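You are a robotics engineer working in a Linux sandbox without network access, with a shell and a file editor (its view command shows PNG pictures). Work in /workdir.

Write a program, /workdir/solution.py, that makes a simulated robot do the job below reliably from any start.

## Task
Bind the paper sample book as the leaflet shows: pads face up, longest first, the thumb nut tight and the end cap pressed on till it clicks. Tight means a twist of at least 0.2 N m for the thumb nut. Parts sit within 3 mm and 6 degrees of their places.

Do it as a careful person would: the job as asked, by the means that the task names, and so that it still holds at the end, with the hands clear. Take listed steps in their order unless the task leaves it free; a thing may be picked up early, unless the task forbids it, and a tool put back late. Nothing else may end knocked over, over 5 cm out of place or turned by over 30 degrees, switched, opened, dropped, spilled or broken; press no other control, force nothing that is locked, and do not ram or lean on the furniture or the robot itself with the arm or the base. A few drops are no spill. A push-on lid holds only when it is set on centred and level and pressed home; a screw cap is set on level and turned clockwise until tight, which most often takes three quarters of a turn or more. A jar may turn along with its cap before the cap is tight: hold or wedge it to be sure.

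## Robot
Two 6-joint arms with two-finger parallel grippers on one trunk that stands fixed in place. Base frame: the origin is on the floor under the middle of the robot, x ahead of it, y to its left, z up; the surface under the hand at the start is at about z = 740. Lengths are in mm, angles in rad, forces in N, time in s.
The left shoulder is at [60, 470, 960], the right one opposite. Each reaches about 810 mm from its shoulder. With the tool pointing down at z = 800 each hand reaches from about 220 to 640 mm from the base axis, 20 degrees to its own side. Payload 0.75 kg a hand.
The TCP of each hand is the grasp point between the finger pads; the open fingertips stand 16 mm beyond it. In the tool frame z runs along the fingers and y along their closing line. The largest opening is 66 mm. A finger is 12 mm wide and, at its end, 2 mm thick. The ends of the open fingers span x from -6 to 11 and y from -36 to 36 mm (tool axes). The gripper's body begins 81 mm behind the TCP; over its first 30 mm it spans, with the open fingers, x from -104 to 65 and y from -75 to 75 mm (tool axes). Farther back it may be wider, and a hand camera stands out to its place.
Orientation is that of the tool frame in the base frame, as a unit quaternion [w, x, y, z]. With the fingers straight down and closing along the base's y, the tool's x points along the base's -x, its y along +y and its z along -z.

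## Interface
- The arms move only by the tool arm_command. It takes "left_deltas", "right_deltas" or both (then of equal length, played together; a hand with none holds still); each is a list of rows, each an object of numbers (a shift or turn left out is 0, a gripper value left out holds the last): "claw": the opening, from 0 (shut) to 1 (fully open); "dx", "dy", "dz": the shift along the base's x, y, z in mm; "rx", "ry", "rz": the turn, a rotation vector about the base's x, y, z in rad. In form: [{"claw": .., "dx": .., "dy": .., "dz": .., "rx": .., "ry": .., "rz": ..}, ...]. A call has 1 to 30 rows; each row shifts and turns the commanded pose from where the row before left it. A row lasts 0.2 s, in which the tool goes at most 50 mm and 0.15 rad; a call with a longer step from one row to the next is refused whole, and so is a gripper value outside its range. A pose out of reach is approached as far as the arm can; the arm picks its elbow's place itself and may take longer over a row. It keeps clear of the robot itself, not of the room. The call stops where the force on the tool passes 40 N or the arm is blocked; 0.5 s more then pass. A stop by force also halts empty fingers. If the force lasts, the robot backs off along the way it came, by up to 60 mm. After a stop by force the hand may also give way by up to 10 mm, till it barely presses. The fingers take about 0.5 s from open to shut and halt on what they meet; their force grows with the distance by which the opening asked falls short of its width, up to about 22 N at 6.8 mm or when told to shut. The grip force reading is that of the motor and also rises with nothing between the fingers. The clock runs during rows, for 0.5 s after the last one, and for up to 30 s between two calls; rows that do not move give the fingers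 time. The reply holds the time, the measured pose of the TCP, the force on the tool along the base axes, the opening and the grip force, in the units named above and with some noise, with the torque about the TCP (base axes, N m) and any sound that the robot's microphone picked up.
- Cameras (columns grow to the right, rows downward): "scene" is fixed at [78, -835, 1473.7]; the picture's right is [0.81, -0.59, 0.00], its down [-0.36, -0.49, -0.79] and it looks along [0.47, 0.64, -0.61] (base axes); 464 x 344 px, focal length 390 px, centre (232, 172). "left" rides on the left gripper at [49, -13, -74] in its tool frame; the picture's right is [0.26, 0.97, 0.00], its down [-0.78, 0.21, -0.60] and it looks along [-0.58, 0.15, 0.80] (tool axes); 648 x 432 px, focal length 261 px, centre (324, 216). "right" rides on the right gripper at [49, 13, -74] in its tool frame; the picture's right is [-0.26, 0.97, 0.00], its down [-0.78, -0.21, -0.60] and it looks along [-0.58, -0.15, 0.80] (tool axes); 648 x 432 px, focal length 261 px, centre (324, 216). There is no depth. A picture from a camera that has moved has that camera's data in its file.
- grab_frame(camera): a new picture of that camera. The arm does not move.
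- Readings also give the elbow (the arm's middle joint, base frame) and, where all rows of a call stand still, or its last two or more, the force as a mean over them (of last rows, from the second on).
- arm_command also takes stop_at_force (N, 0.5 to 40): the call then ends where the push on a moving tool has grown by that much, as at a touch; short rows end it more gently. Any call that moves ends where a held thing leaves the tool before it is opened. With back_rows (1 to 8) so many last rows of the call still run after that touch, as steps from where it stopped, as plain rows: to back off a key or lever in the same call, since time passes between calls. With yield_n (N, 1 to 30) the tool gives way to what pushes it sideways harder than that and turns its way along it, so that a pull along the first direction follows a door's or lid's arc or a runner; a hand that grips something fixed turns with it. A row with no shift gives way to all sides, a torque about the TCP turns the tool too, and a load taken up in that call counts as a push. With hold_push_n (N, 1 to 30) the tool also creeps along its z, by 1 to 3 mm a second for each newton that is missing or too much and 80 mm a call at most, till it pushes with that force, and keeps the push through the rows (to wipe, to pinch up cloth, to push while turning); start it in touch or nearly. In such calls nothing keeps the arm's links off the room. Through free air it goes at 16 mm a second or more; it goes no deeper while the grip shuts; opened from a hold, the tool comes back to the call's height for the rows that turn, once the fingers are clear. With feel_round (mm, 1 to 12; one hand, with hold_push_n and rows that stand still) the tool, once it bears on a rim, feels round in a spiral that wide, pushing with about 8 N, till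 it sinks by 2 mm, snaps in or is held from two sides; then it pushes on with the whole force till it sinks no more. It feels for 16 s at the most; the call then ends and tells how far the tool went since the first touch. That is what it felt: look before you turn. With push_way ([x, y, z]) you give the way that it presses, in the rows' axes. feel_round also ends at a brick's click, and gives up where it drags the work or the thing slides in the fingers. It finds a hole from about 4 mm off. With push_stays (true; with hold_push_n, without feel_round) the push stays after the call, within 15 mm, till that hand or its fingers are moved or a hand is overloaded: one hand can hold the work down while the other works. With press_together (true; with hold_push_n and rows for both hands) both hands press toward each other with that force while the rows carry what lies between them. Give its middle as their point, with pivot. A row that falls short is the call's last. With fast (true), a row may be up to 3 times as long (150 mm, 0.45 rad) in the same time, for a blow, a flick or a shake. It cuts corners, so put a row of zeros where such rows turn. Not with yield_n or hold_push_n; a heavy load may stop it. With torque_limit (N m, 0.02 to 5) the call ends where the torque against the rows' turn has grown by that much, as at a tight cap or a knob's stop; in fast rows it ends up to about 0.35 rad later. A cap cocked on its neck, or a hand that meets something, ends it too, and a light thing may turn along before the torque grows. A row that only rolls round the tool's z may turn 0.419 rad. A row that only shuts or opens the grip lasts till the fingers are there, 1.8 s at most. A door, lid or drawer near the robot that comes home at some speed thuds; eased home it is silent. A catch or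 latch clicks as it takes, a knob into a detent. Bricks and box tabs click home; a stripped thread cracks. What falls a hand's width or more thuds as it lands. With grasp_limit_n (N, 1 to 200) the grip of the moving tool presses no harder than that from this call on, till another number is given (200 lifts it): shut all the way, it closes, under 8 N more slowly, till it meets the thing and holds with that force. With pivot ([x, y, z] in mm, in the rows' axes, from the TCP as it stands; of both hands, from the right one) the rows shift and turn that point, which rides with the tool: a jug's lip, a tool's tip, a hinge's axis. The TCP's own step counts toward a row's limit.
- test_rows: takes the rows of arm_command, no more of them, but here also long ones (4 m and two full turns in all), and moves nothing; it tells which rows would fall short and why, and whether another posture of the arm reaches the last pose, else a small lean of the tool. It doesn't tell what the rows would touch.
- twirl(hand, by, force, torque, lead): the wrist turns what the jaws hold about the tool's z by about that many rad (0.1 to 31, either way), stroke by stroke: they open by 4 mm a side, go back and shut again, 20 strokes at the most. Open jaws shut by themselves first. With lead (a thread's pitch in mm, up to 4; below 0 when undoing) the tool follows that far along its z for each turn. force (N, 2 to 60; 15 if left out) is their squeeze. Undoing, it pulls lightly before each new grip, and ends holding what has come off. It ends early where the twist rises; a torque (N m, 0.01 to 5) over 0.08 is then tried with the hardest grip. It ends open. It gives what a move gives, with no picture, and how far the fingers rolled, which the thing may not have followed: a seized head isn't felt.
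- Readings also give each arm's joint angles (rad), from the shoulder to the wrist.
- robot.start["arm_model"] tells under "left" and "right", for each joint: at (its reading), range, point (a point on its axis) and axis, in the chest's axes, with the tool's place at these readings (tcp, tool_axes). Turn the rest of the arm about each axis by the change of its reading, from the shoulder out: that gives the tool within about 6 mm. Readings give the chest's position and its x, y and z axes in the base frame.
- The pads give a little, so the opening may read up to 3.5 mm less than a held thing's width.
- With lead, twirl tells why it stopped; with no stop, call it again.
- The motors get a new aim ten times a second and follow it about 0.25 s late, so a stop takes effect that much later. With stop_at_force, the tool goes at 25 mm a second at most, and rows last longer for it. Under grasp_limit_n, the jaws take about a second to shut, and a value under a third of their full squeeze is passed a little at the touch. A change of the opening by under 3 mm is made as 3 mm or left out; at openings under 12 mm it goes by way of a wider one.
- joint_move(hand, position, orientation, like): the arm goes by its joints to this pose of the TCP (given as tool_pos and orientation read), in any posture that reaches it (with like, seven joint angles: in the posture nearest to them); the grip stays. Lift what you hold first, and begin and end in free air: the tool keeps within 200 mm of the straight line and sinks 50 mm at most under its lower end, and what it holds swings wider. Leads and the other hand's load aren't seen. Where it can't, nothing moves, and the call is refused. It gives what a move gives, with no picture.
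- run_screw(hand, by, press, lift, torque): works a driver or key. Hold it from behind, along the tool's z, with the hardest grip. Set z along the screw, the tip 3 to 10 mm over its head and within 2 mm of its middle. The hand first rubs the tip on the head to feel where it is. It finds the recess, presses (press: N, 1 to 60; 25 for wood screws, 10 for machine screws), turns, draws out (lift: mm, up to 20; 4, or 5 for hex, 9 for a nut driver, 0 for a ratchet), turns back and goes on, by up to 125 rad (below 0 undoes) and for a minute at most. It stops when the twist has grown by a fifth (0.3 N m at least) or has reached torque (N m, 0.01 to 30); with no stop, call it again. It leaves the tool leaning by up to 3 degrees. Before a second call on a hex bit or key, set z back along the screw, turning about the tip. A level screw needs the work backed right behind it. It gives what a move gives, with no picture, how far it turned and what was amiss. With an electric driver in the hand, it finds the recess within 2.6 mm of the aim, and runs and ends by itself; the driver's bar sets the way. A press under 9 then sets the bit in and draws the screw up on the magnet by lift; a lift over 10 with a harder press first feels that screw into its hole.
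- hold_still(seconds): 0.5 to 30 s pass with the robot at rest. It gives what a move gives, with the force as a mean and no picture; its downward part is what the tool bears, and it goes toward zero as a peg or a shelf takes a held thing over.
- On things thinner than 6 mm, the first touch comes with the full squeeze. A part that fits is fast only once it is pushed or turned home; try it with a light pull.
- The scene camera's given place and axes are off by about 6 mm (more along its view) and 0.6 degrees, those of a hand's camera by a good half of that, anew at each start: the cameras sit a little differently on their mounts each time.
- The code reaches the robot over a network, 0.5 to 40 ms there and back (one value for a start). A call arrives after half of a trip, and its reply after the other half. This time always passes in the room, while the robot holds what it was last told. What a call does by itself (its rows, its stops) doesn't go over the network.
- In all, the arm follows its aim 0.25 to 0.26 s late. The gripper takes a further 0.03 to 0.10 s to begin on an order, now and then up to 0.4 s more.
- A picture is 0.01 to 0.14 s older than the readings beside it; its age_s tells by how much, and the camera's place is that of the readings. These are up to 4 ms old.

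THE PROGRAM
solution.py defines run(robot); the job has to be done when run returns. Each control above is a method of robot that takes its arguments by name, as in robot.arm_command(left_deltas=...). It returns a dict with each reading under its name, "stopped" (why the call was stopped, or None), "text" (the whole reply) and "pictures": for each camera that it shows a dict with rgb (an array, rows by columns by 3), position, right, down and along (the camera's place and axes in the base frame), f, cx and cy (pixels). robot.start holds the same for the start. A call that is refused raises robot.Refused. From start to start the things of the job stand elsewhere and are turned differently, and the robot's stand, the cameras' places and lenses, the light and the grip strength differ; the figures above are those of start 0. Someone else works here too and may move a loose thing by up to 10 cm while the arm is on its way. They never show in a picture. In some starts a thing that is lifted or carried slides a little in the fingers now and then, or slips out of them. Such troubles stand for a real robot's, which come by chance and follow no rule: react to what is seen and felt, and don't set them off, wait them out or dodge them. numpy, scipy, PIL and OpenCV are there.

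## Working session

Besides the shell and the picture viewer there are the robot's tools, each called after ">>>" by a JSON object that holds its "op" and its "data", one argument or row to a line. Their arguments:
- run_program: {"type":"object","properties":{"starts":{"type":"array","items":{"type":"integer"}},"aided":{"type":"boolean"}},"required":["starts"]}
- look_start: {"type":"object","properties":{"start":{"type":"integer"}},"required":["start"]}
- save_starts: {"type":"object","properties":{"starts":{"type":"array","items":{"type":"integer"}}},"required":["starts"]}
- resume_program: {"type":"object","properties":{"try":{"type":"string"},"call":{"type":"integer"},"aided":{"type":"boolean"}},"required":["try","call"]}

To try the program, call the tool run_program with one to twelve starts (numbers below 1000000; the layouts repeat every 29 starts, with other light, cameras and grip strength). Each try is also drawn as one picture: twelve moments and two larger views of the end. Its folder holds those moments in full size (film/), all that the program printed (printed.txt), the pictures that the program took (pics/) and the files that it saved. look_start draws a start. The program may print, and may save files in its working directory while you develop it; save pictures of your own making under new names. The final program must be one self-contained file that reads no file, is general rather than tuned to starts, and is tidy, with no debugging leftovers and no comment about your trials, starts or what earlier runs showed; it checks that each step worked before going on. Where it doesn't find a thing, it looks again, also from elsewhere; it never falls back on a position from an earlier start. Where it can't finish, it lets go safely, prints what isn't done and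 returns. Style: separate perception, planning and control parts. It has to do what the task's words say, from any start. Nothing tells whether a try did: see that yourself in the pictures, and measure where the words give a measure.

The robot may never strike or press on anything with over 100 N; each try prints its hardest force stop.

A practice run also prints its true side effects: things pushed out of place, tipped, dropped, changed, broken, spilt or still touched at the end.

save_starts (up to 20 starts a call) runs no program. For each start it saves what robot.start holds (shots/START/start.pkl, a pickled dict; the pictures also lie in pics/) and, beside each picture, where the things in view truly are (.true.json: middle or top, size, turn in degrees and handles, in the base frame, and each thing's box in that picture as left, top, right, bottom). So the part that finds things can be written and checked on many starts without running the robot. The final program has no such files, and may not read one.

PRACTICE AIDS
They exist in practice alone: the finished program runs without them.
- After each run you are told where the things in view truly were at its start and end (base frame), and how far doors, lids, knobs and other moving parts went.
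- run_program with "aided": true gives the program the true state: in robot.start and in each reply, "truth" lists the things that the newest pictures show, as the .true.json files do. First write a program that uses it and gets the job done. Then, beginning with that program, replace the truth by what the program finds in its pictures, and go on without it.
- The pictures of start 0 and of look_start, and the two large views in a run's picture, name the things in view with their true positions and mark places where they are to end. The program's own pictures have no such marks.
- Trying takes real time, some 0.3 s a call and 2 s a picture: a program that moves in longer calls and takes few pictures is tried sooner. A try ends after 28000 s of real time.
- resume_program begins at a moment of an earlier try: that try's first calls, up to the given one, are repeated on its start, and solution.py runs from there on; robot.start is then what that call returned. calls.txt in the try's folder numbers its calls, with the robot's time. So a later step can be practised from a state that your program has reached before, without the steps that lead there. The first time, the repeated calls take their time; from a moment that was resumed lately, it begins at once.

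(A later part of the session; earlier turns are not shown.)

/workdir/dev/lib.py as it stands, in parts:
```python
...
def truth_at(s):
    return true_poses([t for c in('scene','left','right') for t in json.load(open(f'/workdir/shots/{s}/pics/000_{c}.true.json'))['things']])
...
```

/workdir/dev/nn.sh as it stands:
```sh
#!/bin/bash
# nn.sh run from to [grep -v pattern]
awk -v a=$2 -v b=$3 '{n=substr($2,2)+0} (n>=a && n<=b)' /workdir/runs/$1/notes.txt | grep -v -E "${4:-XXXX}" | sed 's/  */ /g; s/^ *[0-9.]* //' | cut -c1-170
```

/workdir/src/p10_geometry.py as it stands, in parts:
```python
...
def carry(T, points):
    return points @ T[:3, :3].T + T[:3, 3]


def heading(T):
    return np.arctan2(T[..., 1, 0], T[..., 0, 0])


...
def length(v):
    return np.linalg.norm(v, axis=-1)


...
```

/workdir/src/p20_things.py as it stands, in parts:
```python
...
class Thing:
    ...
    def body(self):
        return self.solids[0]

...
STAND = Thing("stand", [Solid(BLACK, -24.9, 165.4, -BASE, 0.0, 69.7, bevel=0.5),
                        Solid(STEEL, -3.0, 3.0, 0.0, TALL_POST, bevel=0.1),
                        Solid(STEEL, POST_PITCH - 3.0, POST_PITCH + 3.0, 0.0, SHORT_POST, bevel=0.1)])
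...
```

```bash
cd /workdir && cat src/p70_task.py
```

```text
# =============================================================================
# The job: each step is tried, checked, and tried again where it went wrong.
# =============================================================================

PARKED = {"left": shift(290.0, 500.0, 1000.0) @ DOWN, "right": shift(290.0, -500.0, 1000.0) @ DOWN}
STROKE = 1.5 * np.pi  # an odd number of quarter turns, so that each new grip centres the nut the other way
TIGHT = 0.3  # N m; half as much again as is asked for, since the readings are rough


class Stuck(Exception):
    """The job cannot go on."""


class Binder:
    def __init__(self, robot):
        start = robot.start
        self.robot = robot
        self.world = World({hand: Chain(start["arm_model"][hand], start["chest position"]) for hand in PARKED})
        self.arms = {hand: Arm(robot, hand, self.world) for hand in PARKED}
        self.eyes = Eyes(robot, self.world, self.arms)
        self.planner = Planner(self.world, self.eyes)
        self.to_do = list(PARTS)

    # ----- getting about -----

    def travel(self, arm, tool):
        for _ in range(3):
            if all(arm.swing(q) for q in self.planner.path(arm, arm.chain.solve(tool)[0])):
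                return
            arm.move(self.planner.raised(arm.chain, arm.tool(), arm.tool()[2, 3] + 50.0), free=False)
        raise Stuck(f"the {arm.hand} arm's way is blocked")

    def rise(self, arm):
        """Goes straight up till the hand, and what it holds, is above the posts."""
        top = TABLE + BASE + TALL_POST + 36.0
        if arm.tool()[2, 3] < top - 3.0:
            arm.move(self.planner.raised(arm.chain, arm.tool(), top), 120.0, free=False)

    def park(self, arm):
        if length(arm.tool()[:3, 3] - PARKED[arm.hand][:3, 3]) > 60.0:
            self.travel(arm, PARKED[arm.hand])

    def use(self, hand):
        """The arm to work with, once the other is out of its way."""
        for arm in self.arms.values():
            if arm.hand != hand:
                self.park(arm)
        return self.arms[hand]

    def let_go(self, arm, opening=FULL_OPENING):
        arm.held = None
        arm.set_opening(opening)

    # ----- finding things -----

    def sweep(self, wanted, shifted=0.0, whole=False):
        """Looks over the table, strip by strip, till the wanted things are found."""
        taken = []
        for hand, tool in self.planner.sweep(shifted):
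            arm = self.use(hand)
            self.travel(arm, tool)
            picture = self.eyes.picture(arm)
            self.eyes.survey(arm, picture, THINGS)
            taken += [] if arm.held else [(arm, arm.q, picture)]
            if not whole and all(thing in self.world.poses for thing in wanted):
                break
        for arm, q, picture in taken:
            picture.camera = arm.chain.tool(q) @ self.world.mounts[arm.hand]
            self.eyes.floor.note(picture)

    def find(self, thing):
        for shifted in (0.0, 60.0, -45.0):
            if thing not in self.world.poses:
                self.sweep([thing], shifted)
        if thing not in self.world.poses:
            raise Stuck(f"the {thing.name} is nowhere to be seen")

    def looks(self, arm, thing, near=None):
        """Pictures that show a thing: a close one, then two from farther off and from different sides."""
        if not arm.held and arm.opening < FULL_OPENING - 5.0:
            arm.set_opening(FULL_OPENING)
        tried = []
        for wide in (False, True, True):
            views = [T for T in self.planner.views(arm, thing, near, wide=wide)
                     if all(length(difference(T, other)[3:]) > 0.9 for other in tried)]
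            if views:
                tried += views[:wide]
                self.travel(arm, views[0])
                picture = self.eyes.picture(arm)
                if self.eyes.locate(arm, picture, thing, strict=wide):
                    yield picture

    def inspect(self, arm, thing, near=None):
        """A picture that shows a thing; without one, the thing counts as lost."""
        picture = next(self.looks(arm, thing, near), None)
        if picture is None:
            self.world.forget(thing)
        return picture

    # ----- moving things -----

    def bring_stand(self):
        """Makes sure that a hand reaches the posts."""
        for _ in range(5):
            self.find(STAND)
            if any(self.planner.can_bind(hand, self.world.poses[STAND]) for hand in self.arms):
                return
            plan = self.planner.drag()
            if plan is None:
                break
            arm = self.use(plan[0])
            if self.inspect(arm, STAND, plan[1]):
                plan = self.planner.drag()
                if plan and plan[0] == arm.hand:
                    self.drag_stand(arm, *plan[1:])
        raise Stuck("the stand's posts are out of reach")

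    def drag_stand(self, arm, tool, step, end):
        arm.set_opening(24.0)
        self.travel(arm, backed(tool, HOVER))
        arm.move(tool, 50.0)
        arm.set_opening(0.0)
        arm.move(shift(*step) @ arm.tool(), 40.0, free=False)
        arm.set_opening(24.0)
        arm.move(backed(arm.tool(), HOVER), free=False)
        self.world.put(STAND, end, [5.0, 5.0, 1.0, 0.01, 0.01, 0.15])
        self.inspect(arm, STAND)

    def pull(self, part):
        """Draws a part that lies too far off nearer, with the fingertips on its top."""
        plan = self.planner.pull(part)
        if plan is None:
            raise Stuck(f"the {part.name} is out of reach")
        arm = self.use(plan[0])
        plan = self.inspect(arm, part, plan[1]) and self.planner.pull(part)
        if plan and plan[0] == arm.hand:
            _, tool, step = plan
            arm.set_opening(20.0)
            self.travel(arm, shift(z=25.0) @ tool)
            arm.move(shift(z=8.0) @ tool, 50.0)
            arm.move(shift(z=-2.5) @ tool, 30.0, free=False)
            arm.move(shift(*step - 2.5 * UP) @ tool, 40.0, free=False)
            arm.move(shift(z=30.0) @ arm.tool(), free=False)
            self.world.put(part, shift(*step) @ self.world.poses[part], [8.0, 8.0, 1.0, 0.01, 0.01, 0.1])
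            self.inspect(arm, part)

    def approach(self, arm, part, route):
        """Goes over a part and looks at it and its neighbours from there; gives the route that then holds."""
        picture = self.inspect(arm, part, self.world.poses[part] @ route.grasp.tool)
        if picture:
            self.eyes.survey(arm, picture, [thing for thing in self.world.poses if thing is not part])
        for _ in range(3):
            route = picture and self.planner.route(part, [arm.hand], picture.rails(), route.grasp)
            if not route:
                return None
            hover = backed(self.world.poses[part] @ route.grasp.tool, HOVER)
            gap = difference(hover, arm.tool())
            if length(gap[:3]) < 25.0 and length(gap[3:]) < 0.2:
                break
            self.travel(arm, hover)
            closer = self.eyes.picture(arm)
            if not self.eyes.locate(arm, closer, part):
                break
            picture = closer
        return route

    def straddle(self, arm, tool):
        """Brings the open fingers down round a part; tells whether they got there."""
        arm.move(backed(tool, 14.0))
        for _ in range(3):
            if length(arm.move(backed(tool, 7.0), 40.0)[:2]) < 2.0:
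                break
        high = arm.move(tool, 30.0, free=False)[2]
        if high > 1.0:
            arm.lower(min(high, 6.0))
        return (arm.tool() - tool)[2, 3] < 3.5

    def pick(self, arm, part, grasp):
        """Takes up a part; tells whether it sits in the fingers."""
        lay = self.world.poses[part]
        tool = lay @ grasp.tool
        if grasp.opening < arm.opening - 3.0:
            arm.set_opening(grasp.opening)
        if self.straddle(arm, tool):
            arm.set_opening(0.0)
            if -2.5 < grasp.width - arm.opening < 5.0:
                self.world.forget(part)
                arm.held, arm.grip = part, inverse(arm.tool()) @ tool @ inverse(grasp.held)
                arm.grip[1, 3] = inverse(grasp.held)[1, 3]
                arm.move(self.planner.lifted(arm), free=False)
                if self.eyes.measure_grip(arm, self.eyes.picture(arm)) or part.body.round:
                    return True
                arm.move(tool, 40.0, free=False)
            self.let_go(arm, grasp.opening)
        arm.move(backed(tool, HOVER), free=False)
        self.world.put(part, lay, [8.0] * 3 + [0.1] * 3)
        return False

    def put_down(self, arm, spot):
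        part = arm.held
        self.travel(arm, shift(z=35.0) @ spot @ inverse(arm.grip))
        self.eyes.measure_grip(arm, self.eyes.picture(arm))
        arm.move(shift(z=10.0) @ spot @ inverse(arm.grip))
        arm.move(shift(z=0.3) @ spot @ inverse(arm.grip), 30.0, free=False)
        self.world.put(part, arm.tool() @ arm.grip, [3.0] * 3 + [0.03] * 3)
        self.let_go(arm, arm.opening + 20.0)
        arm.move(backed(arm.tool(), HOVER), free=False)

    def set_aside(self, arm):
        """Puts the held part down on a free spot, so that it can be taken anew."""
        self.rise(arm)
        spot = self.planner.aside(self.use(arm.hand))
        if spot is None:
            raise Stuck(f"there is no room to put the {arm.held.name} down")
        self.put_down(arm, spot)

    # ----- binding -----

    def over_posts(self, arm, height, aside=(0.0, 0.0), turn=0.0):
        """The tool pose that has the held part in line with the posts, at a height over the base."""
        seat = self.world.poses[STAND] @ level(*aside, height, turn)
        if arm.held.body.round:
            return self.planner.upright(arm.hand, seat[:3, 3], 0.0) @ shift(*-arm.grip[:3, 3])
        return seat @ inverse(arm.grip)

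    def offset(self, arm):
        """The held part's pose in the stand's frame."""
        return inverse(self.world.poses[STAND]) @ arm.tool() @ arm.grip

    def on_post(self, arm, height=TALL_POST - 2.3):
        """Whether the held part is in line with the tall post and below a height."""
        x, y, z = self.offset(arm)[:3, 3]
        return np.hypot(x, y) < 4.5 and z < height

    def reached(self, arm, height):
        """Looks whether the held part has got down the tall post to a height."""
        picture = self.eyes.picture(arm)
        self.eyes.measure_grip(arm, picture)
        self.eyes.follow_stand(arm, picture)
        return self.on_post(arm, height + 2.2)

    def aim(self, arm):
        """Sees the stand and the held part in one picture, from just beside the posts; tells whether it can go on."""
        for attempt in range(4):
            tools = np.array([self.over_posts(arm, TALL_POST + high, far * way[:2])
                              for high in (22.0, 36.0) for far in (14.0, 28.0, 45.0) for way in circle(8)])
            views = self.planner.views(arm, STAND, self.over_posts(arm, TALL_POST), tools)
            if not views:
                break
            self.travel(arm, views[attempt % len(views)])
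            picture = self.eyes.picture(arm)
            self.eyes.measure_grip(arm, picture)
            before = self.world.poses[STAND]
            if not self.eyes.locate(arm, picture, STAND):
                self.inspect(arm, STAND)
                self.find(STAND)
                self.use(arm.hand)
            elif length(self.world.poses[STAND][:3, 3] - before[:3, 3]) < 20.0:
                ends = [self.over_posts(arm, z) for z in (TALL_POST + 8.0, release_height(arm.held, arm.grip))]
                return np.isfinite(strain(arm.chain, np.array(ends))).all()
        return False

    def line_up(self, arm):
        """Brings the held part to where a turn of the shoulder alone sets it on the tall post."""
        goal, hole = self.over_posts(arm, TALL_POST), arm.grip[:3, 3]
        q = arm.chain.solve(goal)[0]
        q[1] += 8.0 / arm.chain.jacobian(q)[2, 1]
        arm.move(arm.chain.tool(q), 60.0)
        for allowed in np.linspace(0.5, 1.0, 5):
            wrist = arm.turns_to(goal, hole) * [0, 0, 0, 1, 1, 1]
            miss = length(arm.chain.jacobian(arm.q)[:3] @ wrist)
            if miss > 3.5 or self.offset(arm)[2, 3] < TALL_POST + 2.5:
                arm.move(arm.chain.tool(q), 30.0)
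            elif miss > allowed:
                arm.turn(wrist)
            else:
                break

    def mount(self, arm):
        """Gets the held part's hole onto the tall post: by sight, and by feel where that is not enough."""
        for _ in range(3):
            if not self.aim(arm):
                return False
            self.line_up(arm)
            arm.lower(self.offset(arm)[2, 3] - TALL_POST + 4.5)
            if self.reached(arm, TALL_POST - 4.5):
                return True
            arm.feel_round()
            if self.reached(arm, TALL_POST - 4.5):
                return True
            self.rise(arm)
        return False

    def thread(self, arm):
        """Brings a pad, the cover or the plate from the tall post's tip down both posts."""
        bottom = release_height(arm.held, arm.grip)
        past = max(SHORT_POST - 5.0, bottom - 1.0)
        for turn in (0.0, 0.0, 0.02, -0.02, 0.04, -0.04):
            if self.on_post(arm, past):
                break
            arm.move(self.over_posts(arm, SHORT_POST + 4.0, turn=turn), 50.0, free=False)
            arm.move(self.over_posts(arm, past, turn=turn), 20.0, free=False)
            if self.reached(arm, past):
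                break
        else:
            return False
        arm.move(self.over_posts(arm, release_height(arm.held, arm.grip)), 50.0, free=False)
        return True

    def slip_on(self, arm):
        """Brings the nut down to just over the thread."""
        if not self.on_post(arm, THREAD_START + 12.0):
            arm.move(self.over_posts(arm, THREAD_START + 2.0), 30.0, free=False)
        return True

    def press_on(self, arm):
        """Presses the cap home, harder and harder till it clicks."""
        arm.lower(max(0.0, self.offset(arm)[2, 3] - SEATS[CAP]))
        for force in (10.0, 16.0, 23.0, 30.0):
            if "snap" not in arm.heard:
                arm.press(force)
        return "snap" in arm.heard

    def regrip(self, arm, nut):
        """Shuts the fingers on the nut where it is seen near a guess, in the stand's frame; gives that pose."""
        for _ in range(3):
            picture = self.eyes.picture(arm)
            self.eyes.follow_stand(arm, picture)
            seen = self.eyes.on_stand(arm, picture, NUT, nut, [2.0, 2.0, 3.0] + [0.005] * 3)
            nut = nut if seen is None else shift(*seen[:3, 3])
            goal = self.planner.upright(arm.hand, carry(self.world.poses[STAND] @ nut, NUT_GRIP * UP), arm.q[5])
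            if np.abs(difference(goal, arm.tool())[:3]).max() < 1.5:
                break
            arm.move(goal, 30.0)
        arm.relax(0.3)
        arm.set_opening(0.0)
        return nut if NUT.size[0] - arm.opening < 8.0 else None

    def stroke(self, arm, friction):
        """Turns the nut clockwise through one stroke, in small steps while it bears; tells whether it is tight."""
        while arm.q[5] < STROKE / 2 - 0.1 and not arm.roll(STROKE / 2 - arm.q[5], torque_limit=0.12):
            twists = []
            while arm.q[5] < STROKE / 2 + 0.45 and (len(twists) < 4 or np.mean(twists[-4:]) > 0.1):
                arm.roll(0.03)
                twists.append(arm.twist() - friction)
                if sum(twists[-3:]) / 3 > TIGHT or sum(twists[-12:]) / 12 > 0.8 * TIGHT:
                    return True
                if len(twists) > 30:
                    return False
        return False

    def tighten(self, arm):
        """Screws down the nut that lies loose on the thread; tells whether it was there."""
        nut, frictions = shift(z=THREAD_START), []
        for _ in range(20):
            arm.relax()
            arm.roll(-STROKE / 2 - arm.q[5], 0.4)
            frictions.append(-arm.twist())
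            nut = self.regrip(arm, nut)
            tight = nut is not None and self.stroke(arm, max(0.0, np.mean(frictions)))
            seated = tight and nut[2, 3] < SEATS[NUT] + 2.5
            if tight and not seated:  # it binds on the thread: back off and start it anew
                arm.roll(-STROKE / 2 - arm.q[5])
            self.let_go(arm, NUT.size[0] + 18.0)
            if seated or nut is None:
                return seated
        raise Stuck("the thumb nut does not get tight")

    def check_seat(self, arm, part):
        """Looks whether a pad, the cover or the plate lies in its place on the stand."""
        seat = self.eyes.bound[part]
        for picture in self.looks(arm, STAND):
            seen = self.eyes.on_stand(arm, picture, part, seat, [0.5, 0.5, 2.0, 0.02, 0.02, 0.02])
            if seen is not None:
                miss = difference(seen, seat)
                if length(miss[:2]) < 2.5 and abs(miss[2]) < 3.0 and length(miss[3:]) < 0.08:
                    return True
        return False

    def finish(self, arm):
        """Lets go of a part that is on the posts and sees it home; tells whether it is."""
        part = arm.held
        self.let_go(arm, part.size[1] + 19.0)
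        self.eyes.bound[part] = shift(z=SEATS[part])
        home = self.tighten(arm) if part is NUT else part is not CAP or "snap" in arm.heard
        self.rise(arm)
        if home and (part.body.round or self.check_seat(arm, part)):
            return True
        self.world.put(part, self.world.poses[STAND] @ self.eyes.bound.pop(part), World.UNKNOWN)
        self.inspect(arm, part)
        return False

    def recover(self, arm):
        """Sees to a part that has left the fingers; tells whether it ends in its place."""
        if STAND in self.world.poses and self.on_post(arm):
            return self.finish(arm)
        part, last = arm.held, arm.tool() @ arm.grip
        self.let_go(arm)
        self.world.put(part, level(*last[:2, 3], TABLE, heading(last)), World.UNKNOWN)
        self.inspect(arm, part)
        return False

    def attempt(self, part):
        """Takes a part one stage on: nearer, to a handier spot, or to its place; tells whether it is there."""
        self.bring_stand()
        self.find(part)
        route = self.planner.route(part, list(self.arms))
        if route is None:
            self.pull(part)
            return False
        arm = self.use(route.hand)
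        route = self.approach(arm, part, route)
        if route is None or not self.pick(arm, part, route.grasp):
            return False
        if route.spot is not None:
            self.put_down(arm, route.spot)
            return False
        arm.heard = ""
        if self.mount(arm) and {NUT: self.slip_on, CAP: self.press_on}.get(part, self.thread)(arm):
            return self.finish(arm)
        self.set_aside(arm)
        return False

    def bind(self, part):
        for _ in range(12):
            try:
                home = self.attempt(part)
            except Dropped as drop:
                home = self.recover(*drop.args)
            if home:
                return
        raise Stuck(f"the {part.name} would not go on")

    def work(self):
        self.sweep(THINGS, whole=True)
        while self.to_do:
            self.bind(self.to_do[0])
            del self.to_do[0]

    def withdraw(self):
        """Puts down what is still held and takes the hands away."""
        for arm in self.arms.values():
            with suppress(Stuck, Dropped):
                if arm.held:
                    self.set_aside(arm)
            with suppress(Stuck, Dropped):
                self.rise(arm)
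                self.park(arm)


def run(robot):
    binder = Binder(robot)
    try:
        binder.work()
    except Stuck as trouble:
        print(f"Stopped, because {trouble}. Not done: {', '.join(part.name for part in binder.to_do)}.")
    else:
        print("The book is bound.")
    finally:
        binder.withdraw()
```

```bash
cd /workdir && cat dev/trace.py dev/ed.py dev/lib.py dev/sm.py nn.sh; ls; df -h /workdir | tail -1; nproc
```

```text
# ---- development only ----
import pickle as _pickle, time as _time, functools as _ft, traceback as _tb
np.set_printoptions(precision=2,suppress=True,linewidth=200)
class Recorder:
    def __init__(s,robot):
        s._r=robot; s.start=robot.start; s.Refused=robot.Refused; s.log=[('start',{},robot.start,0.)]; s.t=0; s.notes=[]; s.moves=[]; s.seen={}
    def __getattr__(s,name):
        f=getattr(s._r,name)
        def call(**kw):
            try: r=f(**kw)
            except s.Refused as e:
                s.log.append((name,kw,'refused: '+str(e),0)); note('REFUSED',name,str(e)[:150]); raise
            s.log.append((name,kw,r,_time.process_time())); s.t=r.get('time_s',s.t)
            ex=[l for l in r.get('text','').split('\n') if l and not l.startswith(('left','right','chest','time','stops so','truth'))]
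            if ex and name!='grab_frame': note('!',name,*ex)
            for t in r.get('truth',[]):
                c=np.r_[t['centre'],t['yaw'],t['tilt']];n=t['name']
                if not any(k in n for k in('sample','cover','clamp p','thumb','end cap')): continue
                o=s.seen.get(n);s.seen[n]=c
                if o is not None and (np.abs(c-o)>[1.5,1.5,1.5,2.5,2.5]).any(): note('T',n.split()[0] if 'stand' not in n else 'stand',o,'->',c)
            return r
        return call
_R=None;_depth=[0]
def note(*a):
    _R.notes.append(f"{_R.t:6.1f} #{len(_R.log)-1:<4d}"+' '*_depth[0]+' '.join(_f(x) for x in a))
def _f(x):
    if isinstance(x,Thing): return x.name.split()[0]
    if isinstance(x,Arm): return x.hand[0].upper()
    if isinstance(x,Route): return f"route[{x.hand} c{x.cost:.1f} {_g(x.grasp)} {'' if x.spot is None else _f(x.spot)}]"
    if isinstance(x,Grasp): return _g(x)
    if isinstance(x,Sighting): return f"sh{x.share:.2f} sc{x.score:.2f} sp{x.spill:.2f} mk{x.marks:.2f}"
    if isinstance(x,Picture): return 'pic'
    if isinstance(x,np.ndarray) and x.shape==(4,4): return f"({x[0,3]:.1f},{x[1,3]:.1f},{x[2,3]:.1f} y{np.degrees(heading(x)):.1f} s{np.degrees(min(slope(x),np.pi-slope(x))):.1f})"
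    if isinstance(x,float): return f"{x:.2f}"
    if isinstance(x,(list,tuple)): return '['+' '.join(_f(y) for y in x[:5])+']'
    return str(x)
def _g(g):
    d=-g.tool[:3,2];return f"x{g.tool[0,3]:.0f} lean{np.degrees(np.arcsin(g.tool[2,0])):.0f} turn{np.degrees(np.arctan2(-g.tool[0,1],g.tool[1,1])):.0f} w{g.width:.0f}"
def _wrap(cls,name,after=None,enter=True):
    f=getattr(cls,name,None)
    if f is None: return
    def g(self,*a,**k):
        if enter: note('>',name,*a)
        _depth[0]+=1
        try: r=f(self,*a,**k)
        finally: _depth[0]-=1
        x=after(self,r,*a,**k) if after else [r]
        if x is not None and (after or r is not None): note('<',name,*x)
        return r
    setattr(cls,name,g)
_D=np.array([1,1,1,57.3,57.3,57.3])
for _n in 'bind sweep inspect drag_stand pull approach pick recover put_down aim thread check_seat press_on set_aside turn_over restore_stand tighten withdraw'.split(): _wrap(Binder,_n)
_wrap(Binder,'line_up',lambda s,r,arm,*a,**k:[difference(s.offset(arm),np.eye(4))*_D],False)
_wrap(Binder,'reached',lambda s,r,arm,h,*a,**k:[h,r,difference(s.offset(arm),np.eye(4))*_D if arm.held else ''],False)
_tn=Arm.turn
def _tn2(s,turns,*a,**k):
    q=s.q;_tn(s,turns,*a,**k);note('turn',(turns*1e3).round(1),'err',((s.q-q-turns)*1e3).round(1),s.chain.jacobian(q)[:3]@(s.q-q-turns))
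Arm.turn=_tn2
import io as _io,os as _os
class _P(_pickle.Pickler):
    def persistent_id(s,o):
        if isinstance(o,Thing): return 'T'+o.name
        if isinstance(o,Recorder): return 'R'
        if isinstance(o,Planner): return 'P'
        if isinstance(o,type) and globals().get(o.__name__) is o and o.__module__==World.__module__: return 'C'+o.__name__
class _U(_pickle.Unpickler):
    def persistent_load(s,i): return _R if i=='R' else None if i=='P' else globals()[i[1:]] if i[0]=='C' else {t.name:t for t in THINGS+[POST]}[i[1:]]
    def find_class(s,m,n): return globals()[n] if n in('World','Arm','Eyes','Chain','Floor','Route','Grasp') else super().find_class(m,n)
def checkpoint(B,name):
    b=_io.BytesIO();_P(b).dump(dict(vars(B)));import zlib;open(f'cp_{name}.pkl','wb').write(zlib.compress(b.getvalue(),1));note('checkpoint',name)
def restore(path):
    B=Binder.__new__(Binder);vars(B).update(_U(_io.BytesIO(__import__('zlib').decompress(open(path,'rb').read()))).load());B.planner=Planner(B.world,B.eyes);return B
_bd=Binder.bind
def _bd2(s,part):
    if part not in s.eyes.bound: checkpoint(s,part.name.split()[0])
    return _bd(s,part)
Binder.bind=_bd2
_wrap(World,'observe',lambda s,r,hand,th,g:[hand[0],th,g,s.poses[th]],False)
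_wrap(Arm,'set_opening',lambda s,r,o:[s,float(o),s.opening] if o==0 else None,False)
_wrap(Arm,'move',lambda s,r,goal,*a,**k:[s,goal,r*_D,s.reply[s.hand+'_force']],False)
_mg=Eyes.measure_grip
def _mg2(s,arm,pic,*a,**k):
    g0=arm.grip;r=_mg(s,arm,pic,*a,**k);note('grip',r,difference(inverse(g0)@arm.grip,np.eye(4))*_D,'tip',carry(inverse(arm.grip),FINGERTIP));return r
Eyes.measure_grip=_mg2
_ln=Arm.learn
def _ln2(s,aim,way):
    _R.moves.append((s.hand,len(_R.log)-1,s._before,aim,way,s.q,s.lag.copy()));_ln(s,aim,way)
Arm.learn=_ln2
_fo=Arm.follow
def _fo2(s,*a,**k):
    s._before=s.q;return _fo(s,*a,**k)
Arm.follow=_fo2
_wrap(Arm,'feel_round');_wrap(Eyes,'on_stand',lambda s,r,arm,pic,part,*a:[part,None if r is None else difference(r,np.eye(4))*_D],False)
_wrap(Arm,'roll',lambda s,r,a,*x,**k:[float(a),r,s.q[5],s.twist(),s.opening],False)
_wrap(Arm,'press',lambda s,r,f:[f,s.tool(),s.reply[s.hand+'_force'],s.heard],False)
_ft0=Picture.fit
def _ft2(s,thing,*a):
    r=_ft0(s,thing,*a)
    if _VERBOSE and r: note('  fit',thing,r,r.pose)
    return r
_VERBOSE=False
Picture.fit=_ft2
_run=run
def run(robot):
    global _R
    _R=Recorder(robot)
    try: _run(_R)
    except Exception: note(_tb.format_exc());print(_tb.format_exc()[-600:])
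    finally:
        open('notes.txt','w').write('\n'.join(_R.notes)+'\n')
        _pickle.dump(_R.seen,open('seen.pkl','wb'));_pickle.dump(_R.log,open('log.pkl','wb'));_pickle.dump(_R.moves,open('moves.pkl','wb'));print('cpu',round(_time.process_time()))
def sub(path,*pairs):
    p='/workdir/'+path;s=open(p).read()
    for a,b in zip(pairs[::2],pairs[1::2]):
        assert s.count(a)==1,(path,s.count(a),a[:70])
        s=s.replace(a,b)
    open(p,'w').write(s)
def between(path,a,b,new):
    p='/workdir/'+path;s=open(p).read();assert s.count(a)==1,(s.count(a),a);i=s.index(a);j=s.index(b,i+len(a)) if b else len(s);open(p,'w').write(s[:i]+new+s[j:])
import glob,pickle,json,sys,time
for _f in sorted(glob.glob('/workdir/src/p*.py')): exec(compile(open(_f).read(),_f,'exec'))
np.set_printoptions(precision=2,suppress=True,linewidth=170)
def qT(r,h):
    q=r[h+'_orientation'];return pose(Rotation.from_quat([q[1],q[2],q[3],q[0]]).as_matrix(),r[h+'_tool_pos'])
def camT(p): return from_axes([p['right'],p['down'],p['along']],p['position'])
def start(s): return pickle.load(open(f'/workdir/shots/{s}/start.pkl','rb'))
def true_poses(things):
    out={}
    for t in things:
        for th in THINGS:
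            if t['name'].split()[0]==th.name.split()[0] or (th is STAND and 'stand' in t['name']):
                T=level(*t['centre'],np.radians(t['yaw']))@shift(-th.body.middle[0]);T[2,3]=t['foot_top_z'][0]-th.body.low[2];out[th]=T
    return out
def truth_at(s):
    return true_poses([t for c in('scene','left','right') for t in json.load(open(f'/workdir/shots/{s}/pics/000_{c}.true.json'))['things']])
def draw(pic,sights,scale=2,mask=True):
    im=np.clip(pic.image*170,0,255).astype(np.uint8)
    if mask: im[pic.clear==0,2]=np.maximum(im[pic.clear==0,2],80)
    im=cv2.resize(im,None,fx=scale,fy=scale,interpolation=cv2.INTER_CUBIC)[:,:,::-1].copy()
    for f in sights:
        if f is None: continue
        for u,m in zip(pic.project(carry(f.pose,f.edges.points)),f.matched):
            cv2.circle(im,tuple(np.round((u+.5)*scale-.5).astype(int).tolist()),1,(0,255,0) if m else (0,0,255),-1)
    return im
def sheet(ims,cols,out='/workdir/v/m.png'):
    ims=list(ims)
    while len(ims)%cols: ims.append(ims[0]*0)
    cv2.imwrite(out,np.vstack([np.hstack(ims[i:i+cols]) for i in range(0,len(ims),cols)]))
"""summary of runs: verdict from the truth, retries and anomalies"""
import sys,re,glob,pickle,numpy as np,os
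np.set_printoptions(precision=1,suppress=True,linewidth=200)
ORD='white pink yellow blue green orange purple cream red cover clamp thumb end'.split()
LEN=[168,157,146,135,124,113,102,91,80,70,56]
def verdict(d):
    last=pickle.load(open(d+'/seen.pkl','rb')) if os.path.exists(d+'/seen.pkl') else None
    if not last: return '?'
    g={('stand' if 'stand' in k else k.split()[0]):v for k,v in last.items()};S=g['stand'];a=np.radians(S[3]);R=np.array([[np.cos(a),np.sin(a)],[-np.sin(a),np.cos(a)]]);bad=[]
    Z=[757.5+7*k for k in range(9)]+[819.5,825,835,853];X=[l/2-14 for l in LEN]+[0,0]
    for n,x,z in zip(ORD,X,Z):
        if n not in g: bad.append(n+'?');continue
        p=g[n];e=np.r_[R@(p[:2]-S[:2])+[70.2-x,0],p[2]-z];y=(p[3]-S[3]+180)%360-180
        if n=='clamp': y=(y+90)%180-90
        if n in('thumb','end'): y=0
        if np.abs(e).max()>2.6 or abs(y)>4 or p[4]>4 or (n=='end' and p[2]>853): bad.append(f'{n}{e}y{y}t{p[4]}')
    return 'OK' if not bad else 'BAD '+' '.join(bad[:3])+(' ...' if len(bad)>3 else '')
for pat in sys.argv[1:]:
  for d in sorted(glob.glob(f'/workdir/runs/{pat}*'),key=lambda d:(d.split('/')[-1][:3],int(d.split('start')[1]))):
    N=open(d+'/notes.txt').read().split('\n');part=None;ev=[];cnt={}
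    for l in N:
        m=re.match(r'\s*([\d.]+) #(\d+) *(.*)',l)
        if not m:
            if 'Error' in l: ev.append(l)
            continue
        i,t=m.group(2),m.group(3)
        def add(x): ev.append(f'{part}#{i}:{x}')
        if t.startswith('> bind'): part=t.split()[2][:3];picks=0
        if t.startswith('> pick'):
            picks+=1
            if picks>2: add('pick%d'%picks)
        if t.startswith('< reached') and 'False' in t: add('miss'+t.split()[2][:2])
        if t.startswith(('> sweep','> pull','> drag','> feel','> set_aside','> turn_over','> restore','> recover')) and part: add(t.split()[1])
        if t.startswith('< aim False') or t.startswith('< check_seat False'): add(t.split()[1]+'F')
        if t.startswith('grip False'): add('gripF')
        if t.startswith('grip True'):
            v=np.array(re.search(r'\[(.*?)\]',t).group(1).split(),float)
            if np.abs(v[:3]).max()>3.0 or np.abs(v[3:]).max()>4: add(f'slid{np.abs(v[:3]).max():.0f}mm{np.abs(v[3:]).max():.0f}deg')
        if t.startswith('!') and not any(k in t for k in('snap','torque grew','since the first')): add(t[2:90].replace('arm_command','').replace('the commanded pose is now the measured one',''))
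        if t.startswith('T '):
            n=t.split()[1];o,c=[np.array(x.split(),float) for x in re.findall(r'\[(.*?)\]',t)]
            if (n[:3]!=part and np.abs(o-c)[:3].max()>6 and (n=='stand' or c[2]<757 and o[2]<757 and n!='white')) or (c[4]>30 and o[4]<=30 and c[2]<775): add(f'T {n}{o}->{c}')
    print(d.split('/')[-1],N[-2].split()[0],verdict(d),open(d+'/printed.txt').read().strip().replace('\n',' | ')[-200:]);print('    ','; '.join(ev[:40]))
__pycache__
dev
mk.sh
old
pics
runs
shots
solution.py
src
start0
v
/dev/vda        252G  4.2G   77G   6% /
2cat: nn.sh: No such file or directory
```

```bash
cd /workdir && cat dev/replay.py dev/g1.py dev/g4.py dev/t3.py; ls dev tries 2>/dev/null | head -100
```

```text
"""replay a logged run through the current sources; hooks may be added by the importer"""
from lib import *
import lib,os
class Done(BaseException): pass
class Fake:
    class Refused(Exception): pass
    def __init__(s,run,stop=10**9):
        s.L=pickle.load(open(f'/workdir/runs/{run}/log.pkl','rb'));s.i=0;s.start=s.L[0][2];s.stop=stop
    def __getattr__(s,name):
        def call(**kw):
            s.i+=1
            if s.i>=len(s.L) or s.i>s.stop: raise Done
            n,k,r,_=s.L[s.i]
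            if n!=name: print('diverged at',s.i,name,n);raise Done
            if isinstance(r,str): raise s.Refused(r)
            return r
        return call
def replay(run,stop=10**9,onpic=None,cp=None):
    import re
    R=Fake(run,stop)
    if cp:
        R.i=int(re.search(r'#(\d+) +checkpoint '+cp,open(f'/workdir/runs/{run}/notes.txt').read()).group(1));B=load_cp(f'{run}/cp_{cp}.pkl',R)
        B.work=lambda:[B.bind(p) for p in PARTS if p not in B.eyes.bound]
    else: B=Binder(R)
    lib.note=lib.checkpoint=lambda *a:None
    if onpic:
        f=B.eyes.picture
        def g(arm,*a,**k):
            p=f(arm,*a,**k);onpic(R.i,B,arm,p);return p
        B.eyes.picture=g
    try: B.work()
    except (Done,Stuck): pass
    return B
import io,zlib
def load_cp(path,R=None):
    class U(pickle.Unpickler):
        def persistent_load(s,i): return R if i=='R' else None if i=='P' else getattr(lib,i[1:]) if i[0]=='C' else {t.name:t for t in THINGS+[POST]}[i[1:]]
        def find_class(s,m,n): return getattr(lib,n) if n in('World','Arm','Eyes','Chain','Floor','Route','Grasp') else super().find_class(m,n)
    B=Binder.__new__(Binder);vars(B).update(U(io.BytesIO(zlib.decompress(open('/workdir/runs/'+path,'rb').read()))).load());B.planner=Planner(B.world,B.eyes);return B
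def at(B,run,i,_c={}):
    """picture i of a run, seen with the state B"""
    if run not in _c: _c[run]=pickle.load(open(f'/workdir/runs/{run}/log.pkl','rb'))
    L=_c[run];hand=L[i][1]['camera'];arm=B.arms[hand]
    j=max(k for k in range(i) if isinstance(L[k][2],dict) and hand+'_tool_pos' in L[k][2]);arm.read(L[j][2])
    class R:
        def grab_frame(s,**k): return L[i][2]
    B.eyes.robot=R();return arm,B.eyes.picture(arm)
from replay import *
run=sys.argv[1];L=pickle.load(open(f'/workdir/runs/{run}/log.pkl','rb'));h=sys.argv[4] if len(sys.argv)>4 else 'right'
ch=Chain(L[0][2]['arm_model'][h],L[0][2]['chest position']);print(ch.crook,ch.upper,ch.fore,ch.limits.T)
cmd=None
for i in range(int(sys.argv[2]),int(sys.argv[3])):
    n,k,r,_=L[i]
    if n=='grab_frame' or isinstance(r,str): continue
    if n=='joint_move':
        q=k['orientation'];cmd=pose(Rotation.from_quat([q[1],q[2],q[3],q[0]]).as_matrix(),k['position'])
    elif n=='arm_command' and cmd is not None:
        for row in k[h+'_deltas']: cmd=nudged(cmd,np.array([row.get(x,0) for x in 'dx dy dz rx ry rz'.split()]))
    q=ch.angles(r[h+'_joint angles'])
    if cmd is not None:
        qc,sp=ch.solve(cmd);print(i,n[:5],'q',q,'cmd-q',((qc-q)*1e3).round(),'spare',sp.round(1),ch.solve(qT(r,h))[1].round(1),r[h+'_force'],r['stopped'] and 'STOP')
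    if r['stopped']: cmd=qT(r,h)
from replay import *
import glob
# height error at the end of swings, by the way that the shoulder was told to go
res=[]
for run in sys.argv[1:]:
    L=pickle.load(open(f'/workdir/runs/{run}/log.pkl','rb'));last={}
    chs={h:Chain(L[0][2]['arm_model'][h],L[0][2]['chest position']) for h in('left','right')}
    for i,(n,k,r,_) in enumerate(L):
        if isinstance(r,str) or 'left_tool_pos' not in r: continue
        if n=='joint_move':
            h=k['hand'];ch=chs[h];qc=ch.angles(k['like']);q=ch.angles(r[h+'_joint angles']);q0=last[h]
            res.append((run[-2:],i,q[1]-q0[1],q[2]-q0[2],np.abs(q-q0).max(),(qc-q)[1],(qc-q)[2],q[1]))
        for h in chs: last[h]=chs[h].angles(r[h+'_joint angles'])
R=np.array([x[2:] for x in res])
for a,b in[(-9,-.3),(-.3,-.1),(-.1,-.04),(-.04,-.015),(-.015,.015),(.015,.04),(.04,.1),(.1,.3),(.3,9)]:
    m=(R[:,0]>a)&(R[:,0]<=b);print(a,b,m.sum(),np.percentile(R[m,3]*1e3,[0,5,25,50,75,95,100]).round())
print([(x[0],x[1],np.round(x[2:],3)) for x in res if x[0]=='t3' and 148<x[1]<153])
from lib import *
import collections
ims=[];stat=collections.defaultdict(list);t0=time.time();N=0
for s in range(29):
    st=start(s);tr=truth_at(s)
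    for h in('left','right'):
        sh=st['pictures'][h];pic=Picture(sh,camT(sh),np.percentile(sh['rgb'][:150],70,axis=(0,1)).astype(np.float32));pic.balance()
        f=pic.fit_fingers(qT(st,h),st[h+'_grip_width']);pic.mask_fingers(f.pose,st[h+'_grip_width']);S=[];N+=1;bad=False
        for th in THINGS:
            g=pic.search(th,lambda T:[],.8);S.append(g)
            vis=pic.shows(carry(tr[th],th.face())).mean() if th in tr else -1
            if g:
                if th in tr:
                    d=length(carry(g.pose,th.body.middle)[:2]-carry(tr[th],th.body.middle)[:2]);a=abs(wrap(heading(g.pose)-heading(tr[th])))
                    if th is PLATE: a=min(a,np.pi-a)
                    ok=d<70 and(th.body.round or a<.3)
                    if not ok: print('FALSE',s,h,th.name,int(d),round(a,2),np.array([g.share,g.score,g.marks]),g.pose[:3,3]);bad=True
                    stat[th.name].append('T' if ok else 'F')
                    if ok: stat[th.name+'_s'].append([g.score,g.marks])
                else: print('extra',s,h,th.name,g.pose[:3,3],np.array([g.share,g.score,g.marks]))
            elif vis>.95: stat[th.name].append('m');print('miss',s,h,th.name,int(length(tr[th][:3,3]-pic.eye)))
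        if bad: ims.append(draw(pic,S,1))
for th in THINGS: print(th.name,collections.Counter(stat[th.name]),np.percentile(stat[th.name+'_s'],[10,50],axis=0).T.ravel() if stat[th.name+'_s'] else '')
print((time.time()-t0)/N)
if ims: sheet(ims[:6],2)
dev:
a1.py
a10.py
a11.py
a12.py
a2.py
a3.py
a4.py
a5.py
a6.py
a7.py
a8.py
a9.py
ba.py
c1.py
c2.py
cal_006_start0.pkl
cal_006_start5.pkl
e1.py
e2.py
e3.py
e4.py
e5.py
e6.py
e7.py
ed.py
f1.py
f2.py
finger.pkl
g1.py
g2.py
g3.py
g4.py
k1.py
kin0.py
lib.py
m1.py
m2.py
m3.py
mont.py
n1.py
n2.py
n3.py
n4.py
n5.py
nn.sh
o0.txt
o5.txt
r1.py
r2.py
r3.py
reach.py
rec.py
replay.py
show.py
sm.py
t1.py
t10.py
t2.py
t3.py
t4.py
t5.py
t6.py
t7.py
t8.py
t9.py
trace.py
truths.py
vis0.py
w1.py
w2.py
x1.py
x2.py
x3.py
x4.py
x5.py
x6.py
x7.py
xlib.py
```

View /workdir/start0/pics/000_scene.png

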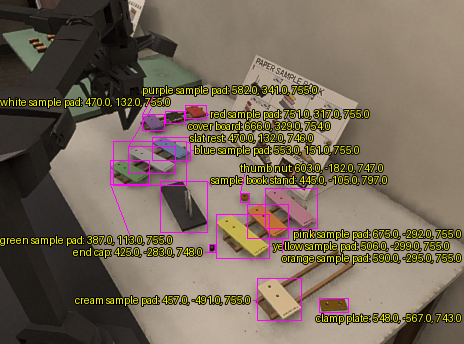

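```bash
cd /workdir/dev && cat nn.sh; ls ../runs; cat truths.py | head -30; python3 - <<'E'
from lib import *
for s in range(29):
    tr=truth_at(s);S=tr[STAND]
    print(s,'stand',S[:2,3].round(),round(np.degrees(heading(S))),'d',[round(length(S[:2,3]-[60,y])) for y in(470,-470)],' '.join(f"{th.name[:3]}({carry(T,th.body.middle)[0]:.0f},{carry(T,th.body.middle)[1]:.0f})" for th,T in tr.items() if th.name[:3] in('red','cov','cla','thu','end','whi')))
E
```

```text
#!/bin/bash
# nn.sh run from to [grep -v pattern]
awk -v a=$2 -v b=$3 '{n=substr($2,2)+0} (n>=a && n<=b)' /workdir/runs/$1/notes.txt | grep -v -E "${4:-XXXX}" | sed 's/  */ /g; s/^ *[0-9.]* //' | cut -c1-170
002_start1
004_start0
005_start0
006_start0
006_start5
007_start0
007_start5
007_start7
007_start9
008_start0
008_start11
008_start12
008_start5
008_start7
008_start9
009_start5
010_start0
011_start0
012_start17
013_start17
014_start17
015_start17
016_start17
017_start17
018_start17
019_start17
020_start17
021_start1
021_start17
021_start2
021_start4
022_start17
023_start0
023_start17
023_start3
023_start6
024_start17
import json,pickle,glob
def truth(s):
    d={}
    rests=[]
    for c in ('scene','left','right'):
        for t in json.load(open(f'/workdir/shots/{s}/pics/000_{c}.true.json'))['things']:
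            if t['name']=='slat rest':
                if not any(r['centre']==t['centre'] for r in rests): rests.append(t)
            else:
                d.setdefault(t['name'],t).setdefault('cams',[]).append(c[0])
    return d,rests
if __name__=='__main__':
  for s in range(29):
    d,r=truth(s)
    st=pickle.load(open(f'/workdir/shots/{s}/start.pkl','rb'))
    print('== ',s,st['left_tool_pos'],st['right_tool_pos'],st['pictures']['scene']['position'],st['pictures']['scene']['f'],st['pictures']['left']['f'],st['pictures']['right']['f'])
    print('  '+'; '.join(f"{n.split()[0]}{int(t['size'][0])} {t['centre'][0]:.0f},{t['centre'][1]:.0f},{t['centre'][2]:.0f} {t['yaw']:.0f}"+('' if not t['tilt'] else f" T{t['tilt']}")+' '+''.join(t['cams']) for n,t in d.items()))
0 stand [ 433. -174.] 80 d [744, 476] whi(470,132) red(751,317) cov(666,329) cla(548,-567) thu(603,-182) end(425,-283)
1 stand [ 526. -208.] 174 d [823, 534] whi(521,17) red(553,243) cov(470,223) cla(386,-427) thu(645,172) end(624,-121)
2 stand [397. -77.] 4 d [642, 518] whi(518,105) red(569,405) cov(495,362) cla(662,-504) thu(585,-204) end(598,-156)
3 stand [635. -14.] -178 d [751, 734] whi(471,169) red(569,371) cov(494,412) cla(334,-486) thu(328,5) end(576,49)
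4 stand [ 504. -255.] 173 d [850, 493] whi(473,44) red(561,220) cov(476,222) cla(323,-481) thu(623,-147)
5 stand [353. -78.] 18 d [621, 490] whi(572,114) red(656,259) cov(571,259) cla(768,-468) thu(393,55) end(661,-66)
6 stand [492.  42.] 1 d [608, 670] whi(595,197) red(647,356) cov(565,377) cla(634,-442) thu(456,-44) end(395,8)
7 stand [485. -58.] -92 d [678, 592] whi(544,98) red(534,251) cov(451,267) cla(553,-638) thu(595,-183)
8 stand [ 435. -185.] 135 d [754, 471] whi(555,50) red(617,196) cov(532,203) cla(349,-327) thu(626,-119) end(631,-196)
9 stand [506. -65.] 162 d [696, 603] whi(590,162) red(612,382) cov(530,362) cla(667,-145) thu(600,-44) end(595,23)
10 stand [357. -74.] -96 d [620, 495] whi(476,30) red(695,191) cov(610,198) cla(572,-175) thu(628,-86)
11 stand [484. -35.] 168 d [659, 608] whi(547,178) red(615,367) cov(531,353) cla(328,-237) thu(611,-89) end(631,-36)
12 stand [ 452. -144.] 147 d [729, 510] whi(460,87) red(654,342) cov(577,305) cla(779,-485) thu(675,-130) end(350,-446)
13 stand [444. -67.] -9 d [660, 556] whi(482,90) red(724,253) cov(640,258) cla(609,-524) thu(692,-185) end(524,-469)
14 stand [ 456. -149.] 4 d [735, 510] whi(547,119) red(707,293) cov(622,286) cla(304,-330) thu(555,-40) end(362,-110)
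15 stand [ 305. -122.] 15 d [641, 426] whi(518,82) red(681,252) cov(604,287) cla(346,-499) thu(676,-220) end(402,-193)
16 stand [ 526. -211.] -162 d [825, 533] whi(508,-61) red(654,209) cov(569,205) cla(443,-669) thu(427,68) end(364,-436)
17 stand [ 502. -157.] -6 d [767, 542] whi(502,45) red(581,212) cov(496,212) cla(329,-308) thu(445,-121) end(367,-443)
18 stand [490.  51.] -84 d [600, 675] whi(574,196) red(648,406) cov(563,403) cla(658,-400) thu(295,-62) end(579,-71)
19 stand [427.  54.] -101 d [555, 640] whi(587,185) red(699,356) cov(616,374) cla(561,-101) thu(528,66)
20 stand [399. -99.] -22 d [662, 503] whi(471,83) red(644,278) cov(559,268) cla(544,-471) thu(604,-84) end(341,-318)
21 stand [519.  17.] -93 d [645, 669] whi(565,158) red(631,306) cov(548,326) cla(703,-319) thu(605,-46) end(443,-142)
22 stand [ 463. -253.] 165 d [828, 457] whi(501,23) red(629,266) cov(546,251) cla(656,-642) thu(654,-149) end(396,-319)
23 stand [ 379. -207.] 48 d [749, 413] whi(534,75) red(675,237) cov(590,240) cla(599,-246) thu(699,-257)
24 stand [ 601. -114.] 73 d [797, 648] whi(587,173) red(609,439) cov(532,403) cla(674,-486) thu(506,-84) end(383,-49)
25 stand [ 447. -269.] 115 d [834, 436] whi(471,2) red(620,245) cov(536,248) cla(625,-679) thu(647,-207)
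26 stand [453.   0.] -89 d [612, 613] whi(553,147) red(686,335) cov(601,326) cla(367,-392) thu(546,-145) end(558,-97)
27 stand [ 534. -218.] 75 d [835, 537] whi(577,76) red(676,300) cov(596,272) cla(551,-586) thu(408,-119) end(441,-247)
28 stand [ 508. -183.] 170 d [792, 532] whi(502,59) red(546,239) cov(465,267) cla(321,-334) thu(581,-128) end(416,-88)
```

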